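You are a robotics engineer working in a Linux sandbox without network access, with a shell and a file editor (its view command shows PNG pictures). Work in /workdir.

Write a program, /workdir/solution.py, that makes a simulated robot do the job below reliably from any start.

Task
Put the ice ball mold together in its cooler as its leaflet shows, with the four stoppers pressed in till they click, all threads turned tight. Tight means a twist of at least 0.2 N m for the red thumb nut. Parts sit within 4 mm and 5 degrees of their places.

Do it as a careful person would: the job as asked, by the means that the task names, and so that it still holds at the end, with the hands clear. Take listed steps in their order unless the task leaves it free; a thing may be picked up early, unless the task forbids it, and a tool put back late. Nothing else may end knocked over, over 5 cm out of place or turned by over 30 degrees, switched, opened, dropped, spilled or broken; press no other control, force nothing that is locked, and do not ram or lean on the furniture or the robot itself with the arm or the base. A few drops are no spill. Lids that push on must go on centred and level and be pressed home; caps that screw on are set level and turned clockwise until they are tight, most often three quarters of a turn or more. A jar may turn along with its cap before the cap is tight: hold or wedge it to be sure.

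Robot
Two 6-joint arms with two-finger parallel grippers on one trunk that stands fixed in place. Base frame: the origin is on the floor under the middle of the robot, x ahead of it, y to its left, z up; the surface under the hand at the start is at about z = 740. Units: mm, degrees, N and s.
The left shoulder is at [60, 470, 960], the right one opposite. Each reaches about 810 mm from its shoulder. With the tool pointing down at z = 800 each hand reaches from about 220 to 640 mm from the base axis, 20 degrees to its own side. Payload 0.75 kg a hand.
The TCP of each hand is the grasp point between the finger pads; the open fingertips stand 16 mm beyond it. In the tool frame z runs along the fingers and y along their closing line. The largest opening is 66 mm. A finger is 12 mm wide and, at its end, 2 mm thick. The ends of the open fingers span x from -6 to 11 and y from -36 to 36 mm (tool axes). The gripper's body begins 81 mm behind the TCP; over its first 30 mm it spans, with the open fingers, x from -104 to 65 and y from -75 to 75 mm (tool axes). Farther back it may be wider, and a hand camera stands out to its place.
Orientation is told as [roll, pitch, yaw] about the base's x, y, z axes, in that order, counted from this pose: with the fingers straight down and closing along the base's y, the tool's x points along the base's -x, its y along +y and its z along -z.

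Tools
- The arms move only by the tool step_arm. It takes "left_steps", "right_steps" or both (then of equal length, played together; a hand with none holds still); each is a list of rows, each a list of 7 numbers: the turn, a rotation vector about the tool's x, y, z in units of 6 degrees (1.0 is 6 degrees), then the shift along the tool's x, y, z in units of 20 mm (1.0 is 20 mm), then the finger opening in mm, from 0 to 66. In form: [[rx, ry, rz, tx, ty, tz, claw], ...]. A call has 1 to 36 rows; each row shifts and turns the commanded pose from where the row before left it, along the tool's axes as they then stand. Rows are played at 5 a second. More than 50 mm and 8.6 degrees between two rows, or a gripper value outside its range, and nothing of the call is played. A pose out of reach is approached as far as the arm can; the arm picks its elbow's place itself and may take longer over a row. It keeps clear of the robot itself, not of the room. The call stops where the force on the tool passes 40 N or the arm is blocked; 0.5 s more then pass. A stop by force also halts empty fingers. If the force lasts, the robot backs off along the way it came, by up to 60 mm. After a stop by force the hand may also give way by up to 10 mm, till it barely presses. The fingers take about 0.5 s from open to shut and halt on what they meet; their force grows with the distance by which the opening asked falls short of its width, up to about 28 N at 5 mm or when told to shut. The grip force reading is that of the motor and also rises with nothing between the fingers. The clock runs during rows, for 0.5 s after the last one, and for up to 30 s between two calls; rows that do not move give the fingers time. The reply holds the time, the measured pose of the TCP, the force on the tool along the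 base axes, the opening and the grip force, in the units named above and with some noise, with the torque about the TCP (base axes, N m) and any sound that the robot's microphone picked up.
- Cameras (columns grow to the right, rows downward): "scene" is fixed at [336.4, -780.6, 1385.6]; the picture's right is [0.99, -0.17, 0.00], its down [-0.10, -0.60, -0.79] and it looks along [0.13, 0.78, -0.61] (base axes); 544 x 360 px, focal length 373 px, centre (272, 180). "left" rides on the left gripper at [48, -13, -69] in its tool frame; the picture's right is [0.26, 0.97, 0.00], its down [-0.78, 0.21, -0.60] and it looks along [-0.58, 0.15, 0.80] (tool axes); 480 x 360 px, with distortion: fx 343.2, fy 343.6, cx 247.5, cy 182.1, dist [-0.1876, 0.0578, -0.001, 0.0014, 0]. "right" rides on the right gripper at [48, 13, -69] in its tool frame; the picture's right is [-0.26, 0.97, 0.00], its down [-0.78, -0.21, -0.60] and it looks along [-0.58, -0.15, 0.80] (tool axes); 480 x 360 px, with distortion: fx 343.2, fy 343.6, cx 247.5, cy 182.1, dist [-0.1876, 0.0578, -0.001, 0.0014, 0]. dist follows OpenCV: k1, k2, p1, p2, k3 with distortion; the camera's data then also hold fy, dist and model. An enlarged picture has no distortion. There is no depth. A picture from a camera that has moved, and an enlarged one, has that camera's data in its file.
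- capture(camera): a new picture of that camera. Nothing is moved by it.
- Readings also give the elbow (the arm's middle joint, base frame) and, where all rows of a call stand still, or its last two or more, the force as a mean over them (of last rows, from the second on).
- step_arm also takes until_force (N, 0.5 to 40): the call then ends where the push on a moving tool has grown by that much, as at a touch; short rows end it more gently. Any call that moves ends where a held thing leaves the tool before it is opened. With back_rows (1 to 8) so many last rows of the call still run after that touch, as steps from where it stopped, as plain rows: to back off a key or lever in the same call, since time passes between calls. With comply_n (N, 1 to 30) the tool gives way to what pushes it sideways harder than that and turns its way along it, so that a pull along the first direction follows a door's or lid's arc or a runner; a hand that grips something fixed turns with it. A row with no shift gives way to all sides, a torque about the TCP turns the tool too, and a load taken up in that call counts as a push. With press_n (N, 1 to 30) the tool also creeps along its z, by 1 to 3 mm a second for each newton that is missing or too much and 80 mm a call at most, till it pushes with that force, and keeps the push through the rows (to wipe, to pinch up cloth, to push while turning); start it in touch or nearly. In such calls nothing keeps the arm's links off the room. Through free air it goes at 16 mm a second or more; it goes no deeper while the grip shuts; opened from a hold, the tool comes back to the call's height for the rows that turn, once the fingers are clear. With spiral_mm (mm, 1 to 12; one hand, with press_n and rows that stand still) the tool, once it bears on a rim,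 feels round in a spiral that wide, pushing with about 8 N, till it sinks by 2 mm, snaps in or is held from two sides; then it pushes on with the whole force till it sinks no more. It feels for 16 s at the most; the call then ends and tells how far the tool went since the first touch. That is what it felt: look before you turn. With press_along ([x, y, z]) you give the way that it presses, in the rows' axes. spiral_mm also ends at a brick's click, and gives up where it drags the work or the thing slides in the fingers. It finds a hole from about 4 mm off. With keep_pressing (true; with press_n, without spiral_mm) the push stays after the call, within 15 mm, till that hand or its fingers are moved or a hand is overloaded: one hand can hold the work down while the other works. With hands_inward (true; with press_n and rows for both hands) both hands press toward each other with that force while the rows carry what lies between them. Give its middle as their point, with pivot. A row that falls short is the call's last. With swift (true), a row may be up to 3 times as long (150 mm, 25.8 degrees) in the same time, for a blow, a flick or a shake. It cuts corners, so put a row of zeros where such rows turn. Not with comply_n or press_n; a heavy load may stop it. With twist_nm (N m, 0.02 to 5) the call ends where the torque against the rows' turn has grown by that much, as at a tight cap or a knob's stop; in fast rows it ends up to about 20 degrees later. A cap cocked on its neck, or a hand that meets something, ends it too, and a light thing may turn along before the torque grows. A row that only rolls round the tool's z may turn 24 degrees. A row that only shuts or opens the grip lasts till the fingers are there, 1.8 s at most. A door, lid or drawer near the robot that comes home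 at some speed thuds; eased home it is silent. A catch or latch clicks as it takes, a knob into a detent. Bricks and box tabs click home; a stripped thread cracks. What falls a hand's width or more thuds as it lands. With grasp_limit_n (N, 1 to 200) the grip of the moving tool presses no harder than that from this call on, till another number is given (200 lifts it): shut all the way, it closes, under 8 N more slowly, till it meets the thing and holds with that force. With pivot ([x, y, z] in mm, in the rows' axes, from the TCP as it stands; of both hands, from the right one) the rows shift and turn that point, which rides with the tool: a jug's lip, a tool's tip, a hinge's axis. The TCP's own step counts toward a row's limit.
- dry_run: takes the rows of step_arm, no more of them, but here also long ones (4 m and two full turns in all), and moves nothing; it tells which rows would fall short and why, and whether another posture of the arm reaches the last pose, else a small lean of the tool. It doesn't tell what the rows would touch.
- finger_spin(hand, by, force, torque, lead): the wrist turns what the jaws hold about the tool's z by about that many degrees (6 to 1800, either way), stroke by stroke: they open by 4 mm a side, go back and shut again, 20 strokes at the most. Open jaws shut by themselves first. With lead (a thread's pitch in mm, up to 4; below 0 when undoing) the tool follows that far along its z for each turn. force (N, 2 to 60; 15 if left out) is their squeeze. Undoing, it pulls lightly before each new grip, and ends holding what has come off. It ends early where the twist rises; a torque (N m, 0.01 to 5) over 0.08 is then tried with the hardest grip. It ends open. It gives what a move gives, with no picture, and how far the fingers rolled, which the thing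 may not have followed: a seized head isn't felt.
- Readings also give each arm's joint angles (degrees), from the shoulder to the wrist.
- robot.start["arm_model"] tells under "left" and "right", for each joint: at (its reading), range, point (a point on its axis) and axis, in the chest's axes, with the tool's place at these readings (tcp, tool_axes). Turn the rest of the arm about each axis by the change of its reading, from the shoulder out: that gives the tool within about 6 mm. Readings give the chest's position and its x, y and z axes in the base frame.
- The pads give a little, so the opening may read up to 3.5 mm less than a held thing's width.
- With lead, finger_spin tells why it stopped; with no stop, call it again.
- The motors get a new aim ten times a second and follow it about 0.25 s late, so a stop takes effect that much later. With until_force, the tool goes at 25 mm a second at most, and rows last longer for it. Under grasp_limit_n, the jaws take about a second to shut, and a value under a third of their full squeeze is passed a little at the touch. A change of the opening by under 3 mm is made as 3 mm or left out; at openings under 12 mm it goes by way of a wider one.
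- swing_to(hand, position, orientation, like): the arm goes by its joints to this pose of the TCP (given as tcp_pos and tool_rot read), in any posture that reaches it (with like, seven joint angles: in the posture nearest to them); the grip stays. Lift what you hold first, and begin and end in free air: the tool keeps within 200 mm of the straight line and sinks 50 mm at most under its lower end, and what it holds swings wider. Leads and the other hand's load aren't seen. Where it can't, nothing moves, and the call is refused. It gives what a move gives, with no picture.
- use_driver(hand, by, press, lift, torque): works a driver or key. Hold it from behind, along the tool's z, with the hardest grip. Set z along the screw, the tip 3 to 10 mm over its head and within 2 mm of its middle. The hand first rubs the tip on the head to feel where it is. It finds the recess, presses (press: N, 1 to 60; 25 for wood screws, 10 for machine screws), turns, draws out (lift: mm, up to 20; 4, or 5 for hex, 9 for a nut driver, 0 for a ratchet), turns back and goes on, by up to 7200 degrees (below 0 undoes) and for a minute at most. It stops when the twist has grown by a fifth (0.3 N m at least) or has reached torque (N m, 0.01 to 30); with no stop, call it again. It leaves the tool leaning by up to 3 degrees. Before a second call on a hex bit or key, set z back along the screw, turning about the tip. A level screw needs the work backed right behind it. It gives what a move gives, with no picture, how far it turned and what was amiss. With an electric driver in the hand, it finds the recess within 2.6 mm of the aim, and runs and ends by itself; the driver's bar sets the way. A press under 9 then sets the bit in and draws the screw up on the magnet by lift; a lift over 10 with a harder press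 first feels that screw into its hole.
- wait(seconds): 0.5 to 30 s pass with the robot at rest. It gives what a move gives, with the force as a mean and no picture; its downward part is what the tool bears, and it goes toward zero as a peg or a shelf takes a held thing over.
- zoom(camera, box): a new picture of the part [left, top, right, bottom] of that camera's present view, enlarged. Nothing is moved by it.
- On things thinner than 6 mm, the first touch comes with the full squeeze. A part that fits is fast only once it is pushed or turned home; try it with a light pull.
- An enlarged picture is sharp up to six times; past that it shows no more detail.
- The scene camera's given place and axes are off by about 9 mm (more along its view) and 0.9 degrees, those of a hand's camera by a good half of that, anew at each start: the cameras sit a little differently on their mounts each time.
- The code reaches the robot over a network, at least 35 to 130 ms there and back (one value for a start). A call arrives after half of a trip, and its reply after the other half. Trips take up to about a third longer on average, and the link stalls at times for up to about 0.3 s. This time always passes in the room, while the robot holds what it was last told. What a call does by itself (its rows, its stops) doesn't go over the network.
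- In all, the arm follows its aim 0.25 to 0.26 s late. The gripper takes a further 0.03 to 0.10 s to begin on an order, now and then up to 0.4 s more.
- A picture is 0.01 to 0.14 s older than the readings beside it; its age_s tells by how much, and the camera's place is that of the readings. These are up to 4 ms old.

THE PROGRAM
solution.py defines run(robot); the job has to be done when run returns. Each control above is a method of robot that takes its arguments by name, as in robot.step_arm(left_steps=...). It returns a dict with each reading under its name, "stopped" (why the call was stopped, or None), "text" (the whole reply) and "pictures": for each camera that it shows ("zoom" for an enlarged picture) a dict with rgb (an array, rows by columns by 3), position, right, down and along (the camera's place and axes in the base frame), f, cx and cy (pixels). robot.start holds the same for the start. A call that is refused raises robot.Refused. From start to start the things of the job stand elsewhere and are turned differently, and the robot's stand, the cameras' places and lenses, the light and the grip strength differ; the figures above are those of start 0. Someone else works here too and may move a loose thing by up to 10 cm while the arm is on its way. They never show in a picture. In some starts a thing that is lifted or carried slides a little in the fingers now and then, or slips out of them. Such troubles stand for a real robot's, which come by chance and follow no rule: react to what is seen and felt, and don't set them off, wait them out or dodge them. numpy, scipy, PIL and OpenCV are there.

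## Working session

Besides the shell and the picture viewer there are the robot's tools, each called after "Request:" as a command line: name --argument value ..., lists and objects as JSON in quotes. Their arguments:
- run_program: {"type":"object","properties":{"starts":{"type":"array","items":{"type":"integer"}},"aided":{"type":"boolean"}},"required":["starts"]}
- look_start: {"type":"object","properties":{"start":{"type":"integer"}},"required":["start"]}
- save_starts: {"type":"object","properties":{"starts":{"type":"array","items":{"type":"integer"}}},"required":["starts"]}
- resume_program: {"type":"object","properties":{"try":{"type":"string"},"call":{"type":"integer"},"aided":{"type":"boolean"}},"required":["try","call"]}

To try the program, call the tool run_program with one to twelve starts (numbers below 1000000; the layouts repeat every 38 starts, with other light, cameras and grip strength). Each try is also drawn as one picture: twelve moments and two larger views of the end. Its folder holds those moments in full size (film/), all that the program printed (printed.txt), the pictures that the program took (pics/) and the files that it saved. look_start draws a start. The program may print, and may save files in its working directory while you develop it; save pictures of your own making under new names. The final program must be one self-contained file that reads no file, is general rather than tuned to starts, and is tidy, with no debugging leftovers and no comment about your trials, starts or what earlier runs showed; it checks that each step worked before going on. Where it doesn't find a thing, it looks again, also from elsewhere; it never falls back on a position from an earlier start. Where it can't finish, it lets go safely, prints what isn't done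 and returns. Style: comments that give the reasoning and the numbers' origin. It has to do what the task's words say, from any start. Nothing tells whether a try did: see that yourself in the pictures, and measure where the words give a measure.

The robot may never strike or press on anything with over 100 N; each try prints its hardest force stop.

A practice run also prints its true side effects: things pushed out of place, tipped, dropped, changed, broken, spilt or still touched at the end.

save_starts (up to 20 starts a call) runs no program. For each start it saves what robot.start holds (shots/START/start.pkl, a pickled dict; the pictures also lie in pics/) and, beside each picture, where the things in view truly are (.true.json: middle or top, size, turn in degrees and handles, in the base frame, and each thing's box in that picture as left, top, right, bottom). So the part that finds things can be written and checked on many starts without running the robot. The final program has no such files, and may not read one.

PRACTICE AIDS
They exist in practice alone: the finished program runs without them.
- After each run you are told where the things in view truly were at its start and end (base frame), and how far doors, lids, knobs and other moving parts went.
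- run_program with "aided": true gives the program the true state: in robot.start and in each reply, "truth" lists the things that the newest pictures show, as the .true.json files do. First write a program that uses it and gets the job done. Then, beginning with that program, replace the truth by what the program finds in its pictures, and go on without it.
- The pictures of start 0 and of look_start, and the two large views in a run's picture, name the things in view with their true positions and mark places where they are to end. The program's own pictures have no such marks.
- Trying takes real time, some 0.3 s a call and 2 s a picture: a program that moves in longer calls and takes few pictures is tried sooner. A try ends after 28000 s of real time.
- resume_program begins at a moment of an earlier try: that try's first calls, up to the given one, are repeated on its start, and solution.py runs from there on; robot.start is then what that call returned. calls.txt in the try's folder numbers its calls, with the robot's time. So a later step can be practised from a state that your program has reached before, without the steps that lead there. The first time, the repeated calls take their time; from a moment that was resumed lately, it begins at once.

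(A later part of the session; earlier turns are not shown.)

```bash
cd /workdir/dev; cat src/00_head.py src/10_geom.py src/20_kin.py src/30_shape.py src/35_kinds.py
```

```text
"""Puts the ice ball mold together in its cooler."""

from collections import namedtuple
from contextlib import suppress
from functools import cached_property, lru_cache
from itertools import product

import cv2
import numpy as np
from scipy.spatial.transform import Rotation

# ----------------------------------------------------------------------------
# Poses. All are 4x4 matrices; lengths are in mm and angles in degrees.
# ----------------------------------------------------------------------------

RAD = np.pi / 180
UP = np.array([0.0, 0.0, 1.0])
norm = np.linalg.norm


def pose(position=(0, 0, 0), rotvec=(0, 0, 0)):
    T = np.eye(4)
    T[:3, :3] = cv2.Rodrigues(np.asarray(rotvec, float) * RAD)[0]
    T[:3, 3] = position
    return T


def frame(x, y, z, origin=(0, 0, 0)):
    T = np.eye(4)
    T[:3] = np.column_stack([x, y, z, origin])
    return T


def rot_x(angle):
    return pose(rotvec=(angle, 0, 0))


def rot_y(angle):
    return pose(rotvec=(0, angle, 0))


def rot_z(angle):
    return pose(rotvec=(0, 0, angle))


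def inv(T):
    out = np.eye(4)
    out[:3, :3] = T[:3, :3].T
    out[:3, 3] = -T[:3, :3].T @ T[:3, 3]
    return out


def apply(T, points):
    return np.asarray(points, float) @ T[:3, :3].T + T[:3, 3]


def rotvec_of(T):
    return Rotation.from_matrix(T[:3, :3]).as_rotvec() / RAD


def nudged(T, step):
    """T shifted by step[:3] and turned about its own origin by step[3:], in outer axes."""
    out = pose(rotvec=step[3:]) @ T
    out[:3, 3] = T[:3, 3] + step[:3]
    return out


def difference(A, B):
    """The step for which nudged(B, step) is A."""
    return np.concatenate([A[:3, 3] - B[:3, 3], rotvec_of(A @ inv(B))])


def carried(offset):
    """The matrix that retells a small step about one point as the step of a point at offset."""
    out = np.eye(6)
    out[:3, 3:] = np.cross(np.eye(3), offset).T * RAD
    return out


def turned(T):
    """The matrix that retells a small step in T's axes in the outer axes."""
    return np.kron(np.eye(2), T[:3, :3])


def raised(T, height):
    return pose((0, 0, height)) @ T


def unit(v):
    return v / np.maximum(norm(v, axis=-1, keepdims=True), 1e-9)


def wrap(angle, period=360.0):
    return (angle + period / 2) % period - period / 2


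def heading(v):
    return np.arctan2(v[1], v[0]) / RAD


def lean_of(T):
    """The angle between a pose's z axis and the vertical."""
    return np.arccos(np.clip(T[2, 2], -1, 1)) / RAD


# ----------------------------------------------------------------------------
# The arm. Lengths and ranges are those of robot.start["arm_model"]; the left
# arm's waist and roll joints count the other way round.
# ----------------------------------------------------------------------------

SIDE = {"left": 1, "right": -1}
SHOULDER = {hand: np.array([60.0, 470.0 * s, 960.0]) for hand, s in SIDE.items()}
UPPER_ARM, ELBOW_CRANK, FOREARM, WRIST_TO_TCP = 305.85, 11.23, 300.0, 199.8
JOINT_LOW = np.array([-175.0, -104.0, 2.0, -175.0, -105.0, -175.0])
JOINT_HIGH = np.array([175.0, 70.0, 178.0, 175.0, 126.0, 175.0])
JOINT_AXIS = (2, 1, 1, 0, 1, 0)
FINGERS_DOWN = rot_y(180)
LINKS = (np.eye(4), rot_y(ELBOW_CRANK - 90), pose((UPPER_ARM, 0, 0), (0, -ELBOW_CRANK, 0)),
         pose((FOREARM, 0, 0)), np.eye(4), np.eye(4))
FLANGE = pose((WRIST_TO_TCP, 0, 0), (0, 90, 0))


def forward(hand, q):
    """The tool's pose and its Jacobian (mm and degrees for each degree of a joint)."""
    T = pose(SHOULDER[hand])
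    axes, points = np.zeros((6, 3)), np.zeros((6, 3))
    for j, (link, axis) in enumerate(zip(LINKS, JOINT_AXIS)):
        T = T @ link @ pose(rotvec=np.eye(3)[axis] * q[j])
        axes[j], points[j] = T[:3, axis], T[:3, 3]
    T = T @ FLANGE
    return T, np.vstack([np.cross(axes, T[:3, 3] - points).T * RAD, axes.T])


def weight_torques(q, T, J):
    """N m about each joint, with the arm's mass lumped at the elbow, the wrist and the TCP."""
    elbow = UPPER_ARM * np.sin((q[1] + ELBOW_CRANK) * RAD) * np.eye(6)[1]
    wrist = -(carried(-WRIST_TO_TCP * T[:3, 2]) @ J)[2] / RAD
    return 9.81e-3 * (0.8 * elbow + 0.82 * wrist - 0.36 * J[2] / RAD)


def wrist_of(hand, T):
    """From the shoulder to the point where the three wrist axes meet."""
    return T[:3, 3] - WRIST_TO_TCP * T[:3, 2] - SHOULDER[hand]


def inverse(hand, T):
    """Joint angles with the elbow up and the wrist bent down; a stretched arm if too far."""
    w = wrist_of(hand, T)
    d = min(norm(w), UPPER_ARM + FOREARM - 1e-6)
    bend = np.arccos((d * d - UPPER_ARM ** 2 - FOREARM ** 2) / (2 * UPPER_ARM * FOREARM))
    rise = np.arctan2(w[2], norm(w[:2])) + np.arcsin(FOREARM * np.sin(bend) / d)
    q = [heading(w), 90 - rise / RAD - ELBOW_CRANK, bend / RAD + ELBOW_CRANK]
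    W = inv(rot_z(q[0]) @ rot_y(q[1] + q[2] - 90)) @ T @ inv(FLANGE)
    return np.array(q + [np.arctan2(W[1, 0], -W[2, 0]) / RAD,
                         np.arccos(np.clip(W[0, 0], -1, 1)) / RAD,
                         np.arctan2(W[0, 1], W[0, 2]) / RAD])


def tool_pose(position, azimuth, lean=0.0, roll=0.0):
    """Fingers down, their tips leaning toward the azimuth, then rolled about their own axis."""
    return pose(position) @ rot_z(azimuth) @ rot_y(-lean) @ FINGERS_DOWN @ rot_z(roll)


def bearing(hand, position):
    return heading(np.asarray(position)[:2] - SHOULDER[hand][:2])


# ----------------------------------------------------------------------------
# Solid models. Every part is a few profiles swept round a circle or a
# rectangle, and is the same when mirrored in x or in y.
# ----------------------------------------------------------------------------


class Sweep:
    """A profile of (radius, height) corners, given anticlockwise round the material.

    With `longer` it is swept round a rectangle whose half sides are radius + longer and
    radius. The profile's two ends make no edges. A bore takes material away instead.
    """

    CELL, MARGIN = 0.25, 20.0

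    def __init__(self, profile, longer=None, at=(0, 0), bore=False):
        self.profile = np.array(profile, float)
        self.longer, self.at, self.bore = longer, np.array(at, float), bore
        size = ((self.profile.max(0) + 2 * self.MARGIN) / self.CELL).astype(int)
        corners = np.round((self.profile + self.MARGIN) / self.CELL).astype(np.int32)
        corners[self.profile[:, 0] == 0, 0] = 0
        inside = cv2.fillPoly(np.zeros(size[::-1], np.uint8), [corners], 1)
        self.field = self.CELL * (cv2.distanceTransform(1 - inside, cv2.DIST_L2, 5)
                                  - cv2.distanceTransform(inside, cv2.DIST_L2, 5))

    def radius_of(self, points):
        x, y = np.abs(points[..., 0]) - self.at[0], np.abs(points[..., 1]) - self.at[1]
        return np.sqrt(x * x + y * y) if self.longer is None else np.maximum(x - self.longer, y)

    def distance(self, points):
        r = self.radius_of(points)
        if self.bore:
            return self.profile[1, 0] - r
        rows, cols = self.field.shape
        col = np.clip((r + self.MARGIN) / self.CELL + 0.5, 0, cols - 1)
        row = np.clip((points[..., 2] + self.MARGIN) / self.CELL + 0.5, 0, rows - 1)
        return self.field[row.astype(int), col.astype(int)]

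    def outline(self, radius):
        """Points round the sweep at one radius, their outward directions and their spacing."""
        if self.longer is None:
            angle = np.arange(72) * 5 * RAD
            out = np.column_stack([np.cos(angle), np.sin(angle), 0 * angle])
            return radius * out, out, radius * 5 * RAD
        half = np.array([radius + self.longer, radius, 0])
        points, outs = [], []
        for out in np.array([(1, 0, 0), (0, 1, 0), (-1, 0, 0), (0, -1, 0)], float):
            along = np.cross(UP, out)
            n = int(max(abs(along @ half) - 2.5, 0) / 1.5)
            points += [out * half + along * 1.5 * k for k in range(-n, n + 1)]
            outs += [out] * (2 * n + 1)
        return np.array(points), np.array(outs), 1.5

    def edges(self):
        """Rows of point, direction, the normals of the two faces that meet there, and length."""
        def rows(point, direction, one, other, length):
            columns = np.broadcast_arrays(point, direction, one, other)
            return np.column_stack(list(columns) + [np.full(len(columns[0]), length)])

        found = []
        slope = unit(np.diff(self.profile, axis=0))
        for k, (radius, height) in enumerate(self.profile[1:-1]):
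            points, out, spacing = self.outline(radius)
            one, other = (out * dz - UP * dr for dr, dz in slope[k:k + 2])
            found.append(rows(points + UP * height, np.cross(UP, out), one, other, spacing))
        sides = 72 if self.longer is None else 4
        angle = np.arange(sides) * 2 * np.pi / sides
        out = np.column_stack([np.cos(angle), np.sin(angle), 0 * angle])
        nxt = np.roll(out, -1, axis=0)
        corner = unit(out + nxt) if self.longer is None else out + nxt
        for a, b, (dr, dz) in zip(self.profile, self.profile[1:], slope):
            n = int(norm(b - a) / 1.5) if abs(dz) > 0.2 else 0
            for k in range(n):
                radius, height = a + (b - a) * (k + 0.5) / n
                points = corner * (radius + np.array([self.longer or 0, 0, 0])) + UP * height
                found.append(rows(points, unit(corner * dr + UP * dz), out * dz - UP * dr,
                                  nxt * dz - UP * dr, norm(b - a) / n))
        found = np.vstack(found)
        places = sorted({(sx * self.at[0], sy * self.at[1]) for sx in (1, -1) for sy in (1, -1)})
        return np.vstack([found + np.r_[place, np.zeros(11)] for place in places])


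class Shape:
    """A part's solid: its distance field, and its edges as a camera sees them.

    A soft part in a grip is narrower along its y, by the factor `squash`.
    """

    def __init__(self, *sweeps, squash=1.0):
        self.sweeps, self.scale = sweeps, np.array([1, squash, 1])
        edges = np.vstack([sweep.edges() for sweep in sweeps])
        point, direction, one, other = np.split(edges[:, :12], 4, axis=1)
        self.point, self.direction = point * self.scale, unit(direction * self.scale)
        self.one, self.other = unit(one / self.scale), unit(other / self.scale)
        self.length = edges[:, 12]
        self.outward = unit(self.one + self.other)
        self.sharp = np.sum(self.one * self.other, axis=1) < 0.8
        self.height = self.point[:, 2].max()
        self.bounds = np.array([self.point.min(axis=0) - 1, self.point.max(axis=0) + 1])
        self.middle = UP * self.height / 2
        self.reach = norm(self.point - self.middle, axis=1).max()

    def distance(self, points):
        """Signed distance of points from the solid, true up to about 20 mm."""
        d, points = np.full(points.shape[:-1], np.inf), points / self.scale
        for sweep in self.sweeps:
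            d = (np.maximum if sweep.bore else np.minimum)(d, sweep.distance(points))
        return d

    def hides(self, points, eye, margin=0.0):
        """Which points have this solid between them and the eye, by marching along the rays."""
        ray = unit(eye - points) + 1e-9
        walls = (self.bounds[:, None] - points) / ray
        begin = np.maximum(walls.min(axis=0).max(axis=1), 0)
        end = walls.max(axis=0).min(axis=1)
        near = np.flatnonzero(end > begin)
        hidden = np.zeros(len(points), bool)
        if len(near):
            counts = ((end - begin)[near] / 1.2).astype(int) + 1
            which = np.repeat(near, counts)
            steps = 1.2 * (np.arange(len(which)) - np.repeat(np.cumsum(counts) - counts, counts))
            marched = points[which] + ray[which] * (begin[which] + steps)[:, None]
            hidden[which[self.distance(marched) < margin]] = True
        return hidden

    def facing(self, eye):
        """Edges that show from the eye unless something hides them, and which are outlines."""
        one = np.sum((eye - self.point) * self.one, axis=1) > 0
        other = np.sum((eye - self.point) * self.other, axis=1) > 0
        index = np.flatnonzero((one != other) | (one & other & self.sharp))
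        return index, (one != other)[index]


# ----------------------------------------------------------------------------
# The kit. Sizes were measured in the cameras' pictures. A part's origin is the
# middle of its underside, and its x axis runs along its tab or through its rods.
# ----------------------------------------------------------------------------

TABLE, BOARD, TRUNK_FRONT = 740.0, 8.0, 130.0
MOLD_AT, ROD_AT = (34.0, 34.0), (61.0, 0.0)


class Kind:
    """A sort of thing. It looks the same after a turn by `period`, which is 0 if it is round.

    `rests` are the ways to lay it down, best first: its tilt and its origin's height.
    """

    def __init__(self, name, colour, period, *sweeps, rests=((0, 0),)):
        self.name, self.colour, self.period, self.rests = name, colour, period, rests
        self.shape = Shape(*sweeps)
        self.body = sweeps[0]
        radii, heights = self.body.profile.T
        self.radius = radii.max()
        self.levels = heights[radii == self.radius]

    def __repr__(self):
        return self.name


def block(radius, bottom, top, longer=None, at=(0, 0)):
    return Sweep([(0, bottom), (radius, bottom), (radius, top), (0, top)], longer, at)


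def bore(radius, top, at):
    return Sweep([(radius + 1, top), (radius, top), (radius, 0), (radius + 1, 0)], None, at, True)


COOLER = Kind("cooler", "teal", 90,
              Sweep([(0, 0), (85, 0), (85, 48), (75.3, 48), (75.3, 56), (72.3, 56), (72.3, 10),
                     (0, 10)], 0))
PAN = Kind("water pan", "white", 180,
           Sweep([(0, 0), (67.7, 0), (70, 1), (71, 3.3), (71, 30), (69, 30), (69, 3), (0, 3)], 0),
           block(5.6, 3, 28.4, 14))
CARRIER = Kind("carrier", "grey", 180,
               block(71, 0, 6, 0), bore(18.6, 6, MOLD_AT),
               Sweep([(0, 6), (7, 6), (7, 39), (6, 40), (0, 40)]),
               Sweep([(0, 6), (3, 6), (3, 81), (2, 82), (0, 82)], at=ROD_AT))
CUP = Kind("cup", "blue", 0,
           Sweep([(0, 0), (18, 0), (18, 5), (28, 5), (28, 29), (24.4, 29), (23.6, 36), (21.4, 36),
                  (20, 28), (15, 21), (8, 16), (0, 14.5)]),
           rests=((0, 0), (90, 28)))
DOME = Kind("dome", "white", 0,
            Sweep([(0, 0), (28, 0), (28, 18.3), (26, 23), (23.4, 28), (18.8, 31), (8, 31), (8, 44),
                   (7, 45), (5, 45), (4.1, 44), (4.1, 30)]),
            rests=((0, 0), (90, 28)))
PLATE = Kind("clamp plate", "black", 180,
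             block(50, 0, 5.4, 20), bore(9.2, 5.4, MOLD_AT), bore(4, 5.4, ROD_AT),
             block(5.7, 5.4, 25, 11.3))
NUT = Kind("thumb nut", "red", 0,
           Sweep([(3.3, 0), (7.3, 0), (7.3, 5.7), (13, 5.7), (13, 15.3), (3.3, 15.3), (3.3, 0.1)]),
           rests=((0, 0), (90, 13)))
STOPPER = Kind("stopper", "orange", 0,
               Sweep([(0, 0), (3.1, 0), (3.9, 0.8), (3.9, 9), (6.5, 9), (8, 10.5), (8, 21.5),
                      (6.5, 23), (0, 23)]),
               rests=((90, 8), (0, 0)))
HOOD = Kind("hood", "teal", 90,
            Sweep([(0, 86), (76, 86), (76, 0), (85, 0), (85, 95.2), (0, 95.2)], 0),
            Sweep([(0, 95.2), (8.6, 95.2), (8.6, 104), (15.7, 106), (15.7, 118), (13.7, 120),
                   (0, 120)]))
SMALL_BOARD = Kind("small board", "wood", 180, block(120, 0, BOARD, 15))
LARGE_BOARD = Kind("large board", "wood", 180, block(160, 0, BOARD, 20))
SOCKET = Kind("socket", "wood", 0, Sweep([(4.2, 0), (9, 0), (9, 12), (4.2, 12), (4.2, 0.1)]))
BOARDS = (SMALL_BOARD, LARGE_BOARD)
LARGE_PARTS, MOLD_HALVES, SMALL_PARTS = (COOLER, HOOD, PAN, CARRIER, PLATE), (CUP, DOME), (NUT, STOPPER)
PARTS, SQUARE_PARTS = LARGE_PARTS + MOLD_HALVES + SMALL_PARTS, (PAN, CARRIER)
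KIT = {COOLER: 1, PAN: 1, CARRIER: 1, PLATE: 1, HOOD: 1, CUP: 4, DOME: 4, NUT: 2, STOPPER: 4,
       SMALL_BOARD: 1, LARGE_BOARD: 1, SOCKET: 4}


# ----------------------------------------------------------------------------
# The gripper, in tool axes. The fingers are wedges whose tips toe in a little.
# ----------------------------------------------------------------------------

FINGERTIP, WIDE_OPEN = 16.0, 66.0
PADS = np.array([3.0, 0.0, 11.0])


def finger_point(gap, side, back, across, out):
    """`back` mm behind the tip; `across` runs from 0 to 1 along x, `out` from pad to back."""
    x = (1 - across) * (-1.1 - 0.355 * back) + across * (8.8 + 0.2 * back)
    y = gap / 2 + (1 - out) * 0.1 * back + out * (2 + 0.435 * back)
    return np.array([x, side * y, FINGERTIP - back])


def box_skin(*spans):
    """Points about 12 mm apart on a box."""
    grid = np.array(list(product(*(np.linspace(a, b, int((b - a) / 12) + 2) for a, b in spans))))
    return grid[((grid == grid.min(0)) | (grid == grid.max(0))).any(axis=1)]


@lru_cache(maxsize=None)
def finger_skin(gap, side, narrowest=None):
    """Points on a finger, or on the space that it sweeps in closing to the narrowest gap.

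    They lie closer together than a rod is thick.
    """
    points = []
    for back in (0, 3, 6, *range(10, 81, 5)):
        corners = [finger_point(gap if out or narrowest is None else narrowest, side, back, across, out)
                   for across, out in ((0, 0), (1, 0), (1, 1), (0, 1))]
        for a, b in zip(corners, np.roll(corners, -1, axis=0)):
            points += list(np.linspace(a, b, int(norm(b - a) / min(2.5 + back / 8, 5.5)) + 1, endpoint=False))
    return np.array(points)


# The fingers' rail, a bracket behind it, the hand's camera and the wrist, each 5 mm oversize.
HAND_BODY = (box_skin((-33, 41), (-80, 80), (-106, -76)), box_skin((-117, -20), (-27, 27), (-150, -90)),
             box_skin((25, 70), (-35, 35), (-105, -55)), box_skin((-35, 35), (-40, 40), (-230, -106)))


class FingerEdges:
    """The edges that outline both fingertips in the hand's own camera; used like a Shape."""

    middle = UP * FINGERTIP

    def __init__(self, gap):
        ends = [((2, 0, 0), (26, 0, 0), (-1, 0, 0)), ((2, 1, 1), (26, 1, 1), (1, 1, 0)),
                ((0, 0.15, 0), (0, 0.85, 0), (0, -1, 0))]
        rows = []
        for side, (a, b, out) in product((1, -1), ends):
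            a, b = finger_point(gap, side, *a), finger_point(gap, side, *b)
            rows += [np.r_[point, unit(b - a), np.multiply(out, (1, side, 1))]
                     for point in np.linspace(a, b, int(norm(b - a)))]
        self.point, self.direction, self.outward = np.split(np.array(rows), 3, axis=1)
        self.length = np.ones(len(rows))

    def facing(self, eye):
        return np.arange(len(self.point)), self.length > 0

    def hides(self, points, eye):
        return np.zeros(len(points), bool)
```

```bash
cd /workdir/dev; cat src/40_view.py
```

```text
# ----------------------------------------------------------------------------
# Pictures. Colour tells roughly where a thing is; its edges tell exactly.
# ----------------------------------------------------------------------------


def ramp(value, none, full):
    return np.clip((value - none) / (full - none), 0, 1)


class View:
    """One picture without distortion. Points are given in the camera's axes."""

    def __init__(self, picture):
        self.f = picture["f"]
        self.centre = np.array([picture["cx"], picture["cy"]]) - 0.5
        self.image = cv2.GaussianBlur(np.asarray(picture["rgb"], np.float32), (0, 0), 0.7)
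        self.size = np.array(self.image.shape[1::-1])
        self.clear = np.zeros(self.image.shape[:2], np.uint8)
        self.clear[4:-4, 4:-4] = 1
        self.clear[max(int(self.centre[1] + 0.44 * self.f), 0):] = 0   # the camera's own housing

    def project(self, points):
        return self.f * points[..., :2] / np.maximum(points[..., 2:], 1.0) + self.centre

    def blank(self, layer, points, margin):
        """Clears what a convex body hides in a layer, and `margin` pixels round it."""
        points = points[points[:, 2] > 5]
        if len(points) > 2:
            hull = cv2.convexHull(np.clip(self.project(points), -2e4, 2e4).astype(np.int32))
            cv2.fillConvexPoly(layer, hull, 0)
            cv2.polylines(layer, [hull], True, 0, 2 * int(margin) + 1)

    @staticmethod
    def sample(layer, pixels, how=cv2.INTER_LINEAR):
        grid = np.clip(pixels, -2e4, 2e4).astype(np.float32)
        if grid.ndim == 3:
            return cv2.remap(layer, grid, None, how, borderMode=cv2.BORDER_REPLICATE)
        return View.sample(layer, grid[None], how)[0] if len(grid) else layer[0, :0]

    @cached_property
    def colours(self):
        """For each colour, how much each pixel looks like it (0 to 1).

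        The limits are log ratios to green, which shade and exposure leave alone. They lie
        midway between the kit's colours and the wood's, which is at about 0.27 and -0.32.
        """
        log = np.log(cv2.GaussianBlur(self.image, (0, 0), 0.7) + 8)
        light, red, blue = log[..., 1], log[..., 0] - log[..., 1], log[..., 2] - log[..., 1]
        warm = red - blue
        wood = (abs(red - 0.27) < 0.2) & (abs(blue + 0.34) < 0.2) & (warm > 0.3) & (light > 4.3)
        enough = wood.mean() > 0.05
        bright = light - (np.median(light[wood]) if enough else 5.0)
        wood_warm = np.clip(np.median(warm[wood]), 0.48, 0.75) if enough else 0.7
        neutral = ramp(warm - wood_warm, -0.22, -0.34) * ramp(red, -0.2, -0.1)
        teal = ramp(red, -0.04, -0.14) * ramp(blue, -0.2, -0.1) * ramp(blue, 0.26, 0.18)
        return {"teal": teal,
                "blue": ramp(red, -0.1, -0.2) * ramp(blue, 0.14, 0.24),
                "red": ramp(red, 0.38, 0.52) * ramp(red + blue, 0.15, 0.35),
                "orange": (ramp(warm + 0.3 * ramp(self.image[..., 0], 235, 252), 0.85, 1.1)
                           * ramp(red + blue, 0.3, 0.1) * ramp(bright + red, -0.9, -0.5)),
                "white": neutral * ramp(bright, -0.3, 0.05),
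                "grey": neutral * ramp(bright, -0.7, -0.4) * ramp(bright, 0.55, 0.25),
                "black": ramp(warm, 0.6, 0.4) * ramp(red, -0.2, -0.1) * ramp(bright, -0.05, -0.35),
                "wood": np.float32((abs(red - 0.22) < 0.24) & (abs(blue + 0.34) < 0.26) & (warm > 0.2))}

    @cached_property
    def grain(self):
        """Edge directions as doubled angles, so that light-to-dark and dark-to-light agree."""
        dx, dy = (cv2.Sobel(self.image, -1, *order) / 8 for order in ((1, 0), (0, 1)))
        xx, yy, xy = (np.einsum("ijk,ijk->ij", a, b) for a, b in ((dx, dx), (dy, dy), (dx, dy)))
        weight = self.clear / (xx + yy + 100)
        return cv2.GaussianBlur(np.dstack([(xx - yy) * weight, 2 * xy * weight]), (0, 0), 2)

    def best_shift(self, pixels, normals, colour, reach):
        """The shift within reach that lays an outline on edges with the colour just inside."""
        keep = np.linspace(0, len(pixels) - 1, min(len(pixels), 80)).astype(int)
        pixels, normals = pixels[keep], normals[keep]
        steps = np.linspace(-reach, reach, 2 * min(int(reach / 2) + 1, 20) + 1)
        shifts = np.dstack(np.meshgrid(steps, steps)).reshape(-1, 2)
        moved = pixels + shifts[:, None]
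        nx, ny = normals.T
        score = np.einsum("ijk,kj->i", self.sample(self.grain, moved), [nx * nx - ny * ny, 2 * nx * ny])
        inside, outside = (self.sample(self.colours[colour], moved + d * normals) for d in (-3, 3))
        score += 0.1 * ((inside - outside) * self.sample(self.clear, moved)).sum(axis=1)
        return shifts[np.argmax(score / len(pixels) - 0.02 * (norm(shifts, axis=1) / reach) ** 2)]

    def edges_across(self, pixels, normals, reach):
        """The four strongest edges within reach along each normal: offsets and weights."""
        steps = np.arange(-reach - 1, reach + 1.01, 0.5)
        lines = pixels[:, None] + steps[:, None] * normals[:, None]
        along = normals[:, None, ::-1] * (1, -1)
        profile = sum(self.sample(self.image, lines + a * along, cv2.INTER_CUBIC)
                      for a in (-1.5, 0, 1.5)) / 3
        slope = norm(profile[:, 2:] - profile[:, :-2], axis=2)
        before, here, after = slope[:, :-2], slope[:, 1:-1], slope[:, 2:]
        peak = (here > before) & (here >= after)
        offset = steps[2:-2] + peak * (before - after) / np.minimum(before - 2 * here + after, -1e-6) / 4
        # A slope of 5 grey levels a pixel is about twice the cameras' grain.
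        weight = peak * here ** 2 / (here ** 2 + 25) * here / (slope.max(1, keepdims=True) + 1e-6)
        best = np.argsort(-weight, axis=1)[:, :4]
        return np.take_along_axis(offset, best, 1), np.take_along_axis(weight, best, 1)


# The part of the table that the hands can get at, as spans of x and y.
WORKSPACE = ((230, 800), (-650, 650))


def likely_places(glance, kind, ground):
    """Poses, best first, where a picture shows a kind's colour in the shape of its footprint.

    The colour is laid onto the levels of the body's bottom and top: only the footprint has it
    on both.
    """
    view, cell = glance.view, 4.0
    xs, ys = (np.arange(low, high, cell) for low, high in WORKSPACE)
    layer = view.clear * (view.colours[kind.colour] - 0.5)
    carved = np.min([view.sample(layer, glance.grid(xs, ys, ground + z)) for z in kind.levels], axis=0)
    yaws = np.arange(0, 180 if kind.body.longer else 90, 6) if kind.period else [0]
    scores = np.array([cv2.filter2D(carved, -1, footprint(kind, yaw, cell),
                                    borderType=cv2.BORDER_CONSTANT) for yaw in yaws])
    best, places = scores.max(axis=0), []
    while best.max() > 0.3 and len(places) < 2 * KIT[kind] + 1:
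        i, j = np.unravel_index(best.argmax(), best.shape)
        places.append(pose((xs[i], ys[j], ground), UP * yaws[scores[:, i, j].argmax()]))
        cv2.circle(best, (int(j), int(i)), int(1.6 * kind.radius / cell), 0, -1)
    return places


def likely_board(glances, kind, near, front):
    """A board's pose within 60 mm of a point, roughly square to the table.

    It is only a little lighter than the table, so its rim is summed over all pictures. The
    table's own front edge, which would outshine that rim, is left out.
    """
    cell, half = 2.0, int(kind.shape.reach / 2)
    xs, ys = (centre + cell * np.arange(-half - 30, half + 31) for centre in near[:2])
    total = count = 0.0
    for glance in glances:
        view, pixels = glance.view, glance.grid(xs, ys, TABLE + BOARD)
        bare = cv2.erode(view.sample(view.clear * view.colours["wood"], pixels), np.ones((5, 5)))
        light = np.log(view.sample(view.image, pixels)[..., 1] + 8)
        total, count = total + bare * np.tanh(np.array(np.gradient(light)) / 0.06), count + bare
    total[:, xs < front + 15] = 0
    slopes, yaws, scores = np.float32(total / (count + 1)), np.arange(80, 100.1, 0.5), []
    x, y = np.mgrid[-half:half + 1, -half:half + 1] * cell
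    for yaw in yaws:
        beyond = kind.body.radius_of(apply(rot_z(-yaw), np.dstack([x, y, 0 * x]))) - kind.radius
        rim = np.float32(np.gradient(ramp(beyond, 1, -1)))
        scores.append(sum(cv2.matchTemplate(a, b, cv2.TM_CCORR) for a, b in zip(slopes, rim)))
    k, i, j = np.unravel_index(np.argmax(scores), np.shape(scores))
    return pose((xs[i + half], ys[j + half], TABLE), UP * yaws[k])


def likely_front(glances, behind):
    """The x of the table's front edge: the strongest step of colour on which all pictures agree."""
    xs, ys = np.arange(TRUNK_FRONT + 50, behind, 1.5), np.arange(-400, 400, 4.0)
    total = count = 0.0
    for glance in glances:
        view, pixels = glance.view, glance.grid(xs, ys, TABLE)
        shown = cv2.erode(view.sample(view.clear, pixels), np.ones((5, 3)))[..., None]
        light = np.log(view.sample(view.image, pixels) + 8)
        total, count = total + shown * np.tanh(np.gradient(light, axis=0) / 0.06), count + shown
    return xs[norm(np.mean(total / (count + 1), axis=1), axis=1).argmax()]


@lru_cache(maxsize=None)
def footprint(kind, yaw, cell):
    """A filter that gives the mean over a footprint less the mean over a band round it."""
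    n = int((kind.shape.reach + 16) / cell) if kind.period else int(kind.radius / cell) + 3
    x, y = np.mgrid[-n:n + 1, -n:n + 1] * cell
    points = apply(rot_z(-yaw), np.dstack([x, y, 0 * x]))
    beyond = kind.body.radius_of(points) - kind.radius
    inside, band = beyond <= 0, beyond <= 3 * cell
    for sweep in kind.shape.sweeps:
        if sweep.bore:
            inside &= sweep.distance(points) < 0
    band &= ~inside
    inside &= beyond > -40
    return (inside / inside.sum() - band / band.sum()).astype(np.float32)


class Sighting:
    """A solid's pose before the camera, found by laying its edges on those of the picture.

    `spread` is the covariance of the guess, and `others` are the solids that may hide this
    one. Afterwards `share` is how much of the outline is in view and `extent` the same in
    pixels, `support` how much of that lies on edges, `fill` how much of it has the colour
    inside, and `information` the inverse covariance that the picture alone gives to `step`,
    the way from the guess to `pose`.
    """

    def __init__(self, view, shape, colour, guess, spread, others=(), within=np.inf,
                 first_reach=12):
        self.view, self.shape, self.colour, self.others = view, shape, colour, others
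        self.pose, self.step, self.information = guess, np.zeros(6), np.zeros((6, 6))
        self.extent = self.share = self.support = self.fill = self.surprise = 0.0
        self.searched = False
        if not self._choose_edges():
            return
        pixels, normals, J = self._lay_out()
        reach = 3 * np.sqrt(np.mean(np.sum(J @ spread * J, axis=1)))
        scale = view.f / norm(apply(guess, shape.middle))
        if reach > max(6, 3 * scale):
            self.searched = True
            middle = np.repeat([apply(guess, shape.point[self.index].mean(axis=0))], 2, axis=0)
            M = self._jacobian(middle, np.eye(2))
            gain = spread @ M.T @ np.linalg.inv(M @ spread @ M.T + np.eye(2))
            self.step = gain @ view.best_shift(pixels[self.outline], normals[self.outline],
                                               colour, min(reach, 90, within * scale))
            reach = 2 * np.sqrt(np.mean(np.sum(J @ (spread - gain @ M @ spread) * J, axis=1)))
        # The models are true to about 0.25 mm, and an edge is found to about 0.6 pixels.
        self.blur = max(0.6, 0.25 * scale)
        stiffness = np.linalg.inv(spread)
        reach = np.clip(reach, 5 * self.blur, max(first_reach, 15 * self.blur))
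        for reach in np.geomspace(reach, 3 * self.blur, 2 + int(reach / self.blur / 7)):
            self.pose = nudged(guess, self.step)
            if norm(difference(self.pose, self.chosen_at)) > 3 and not self._choose_edges():
                return
            self._improve(stiffness, reach)
        self.pose = nudged(guess, self.step)
        self.surprise = self.step @ stiffness @ self.step
        self._judge()

    def _choose_edges(self):
        """Spreads points over the edges that are in view; tells whether there are enough."""
        view, shape, T = self.view, self.shape, self.pose
        eye = inv(T)[:3, 3]
        index, outline = shape.facing(eye)
        points = apply(T, shape.point[index])
        sideways = norm(np.cross(shape.direction[index], unit(shape.point[index] - eye)), axis=1)
        run = np.cumsum(shape.length[index] * sideways * view.f / norm(points, axis=1))
        shown = view.sample(view.clear, view.project(points)) * (points[:, 2] > 20) > 0
        spacing = max(2.5, np.diff(run, prepend=0)[shown].sum() / 250, run[-1] / 800)
        keep = np.flatnonzero(np.diff(run // spacing, prepend=0))
        keep = keep[~shape.hides(shape.point[index[keep]] + 0.5 * shape.outward[index[keep]], eye)]
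        whole = outline[keep].sum()
        keep = keep[shown[keep]]
        for other, back in self.others:
            if len(keep):
                keep = keep[~other.hides(apply(back, points[keep] - 2 * unit(points[keep])), back[:3, 3])]
        self.index, self.outline, self.spacing, self.chosen_at = index[keep], outline[keep], spacing, T
        self.share = self.outline.sum() / whole if self.outline.sum() >= 10 else 0.0
        self.extent = self.share * whole * spacing
        return self.share > 0

    def _jacobian(self, points, normals):
        """How far each point's picture moves along its normal for a step of the pose."""
        slant = -np.sum(normals * points[:, :2], axis=1) / points[:, 2]
        shift = self.view.f / points[:, 2:] * np.column_stack([normals, slant])
        return np.hstack([shift, np.cross(points - self.pose[:3, 3], shift) * RAD])

    def _lay_out(self):
        points = apply(self.pose, self.shape.point[self.index])
        pixels = self.view.project(points)
        along, out = (self.view.project(points + 0.1 * way[self.index] @ self.pose[:3, :3].T) - pixels
                      for way in (self.shape.direction, self.shape.outward))
        normals = unit(along)[:, ::-1] * (1, -1)
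        normals[np.sum(normals * out, axis=1) < 0] *= -1
        return pixels, normals, self._jacobian(points, normals)

    def _improve(self, stiffness, reach):
        """Least squares in which each point's pull is shared out among the edges near it."""
        pixels, normals, J = self._lay_out()
        offsets, weights = self.view.edges_across(pixels, normals, reach)
        if reach > 4 * self.blur:
            inside = pixels[:, None] + (offsets[..., None] - 2.5) * normals[:, None]
            coloured = self.view.sample(self.view.colours[self.colour], inside)
            weights *= np.where(self.outline[:, None], 0.3 + 0.7 * coloured, 0.4)
        else:
            # Where the model's edges run close together, a picture's edge is the nearer one's.
            apart = pixels - pixels[:, None]
            across = np.einsum("ijk,ik->ij", apart, normals)
            beside = ((np.square(apart).sum(axis=2) - across ** 2 < (0.7 * self.spacing) ** 2)
                      & (abs(normals @ normals.T) > 0.9))
            for side in (1, -1):
                nearest = np.where(beside & (side * across > 0.8), side * across, 99).min(axis=1)
                weights *= ramp(nearest[:, None] / 2 - side * offsets, -0.3, 0.3)
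        offsets += (J @ self.step)[:, None]
        for width in np.geomspace(reach / 2, max(reach / 5, self.blur), 6):
            miss = offsets - (J @ self.step)[:, None]
            pull = weights * np.exp(-0.5 * (miss / width) ** 2)
            # Neighbouring points err together, so about four of them count as one.
            pull /= (pull.sum(axis=1, keepdims=True) + 0.1) * 4 * width * self.blur
            self.information = J.T @ (J * pull.sum(axis=1, keepdims=True))
            self.step = self.step + np.linalg.solve(
                self.information + stiffness, J.T @ (pull * miss).sum(axis=1) - stiffness @ self.step)

    def _judge(self):
        view = self.view
        pixels, normals, _ = self._lay_out()
        offsets, weights = view.edges_across(pixels, normals, 3 * self.blur)
        self.match = (weights * np.exp(-0.5 * (offsets / (1.5 * self.blur)) ** 2)).max(axis=1)
        # An outline that has the thing itself behind it may not show at all.
        eye = inv(self.pose)[:3, 3]
        beside = (self.shape.point + self.shape.outward)[self.index]
        backed = self.shape.hides(beside + 200 * unit(beside - eye), eye)
        counts = self.outline * np.where(backed, 0.1, 1)
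        self.support = np.average(self.match, weights=counts)
        inside = pixels - (2 + self.blur) * normals
        self.fill = np.average(view.sample(view.colours[self.colour], inside), weights=counts)

    @property
    def ample(self):
        return self.share > 0.35 or self.extent > 500

    @property
    def credible(self):
        """Good enough for a thing that is known to be about there."""
        if self.searched:
            return self.ample and self.support > 0.6 and self.fill > 0.3 and self.surprise < 25
        return ((self.share > 0.08 or self.extent > 120) and self.surprise < 25
                and self.support > (0.5 if self.fill > 0.3 else 0.6))

    @property
    def convincing(self):
        """Good enough for a thing that may as well be elsewhere."""
        return self.support + self.fill / 2 > 1.05 and self.fill > 0.35 and self.surprise < 25

    def merit(self):
        """How much edge and colour this pose explains, to compare it with others of the same solid."""
        if not self.share:
            return -np.inf
        view = self.view
        corners = view.project(apply(self.pose, self.shape.point[::7]))
        low, high = corners.min(axis=0), corners.max(axis=0)
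        pixels = low + (high - low) * (np.mgrid[:24, :24].reshape(2, -1).T + 0.5) / 24
        far = 2000 * np.column_stack([(pixels - view.centre) / view.f, np.ones(len(pixels))])
        back = inv(self.pose)
        pixels = pixels[self.shape.hides(apply(back, far), back[:3, 3])]
        area = np.sum((2 * view.sample(view.colours[self.colour], pixels) - 1)
                      * view.sample(view.clear, pixels)) * np.prod(high - low) / 24 ** 2
        return np.sum(self.match - 0.4) * self.spacing + 8 * np.sqrt(max(area, 0))
```

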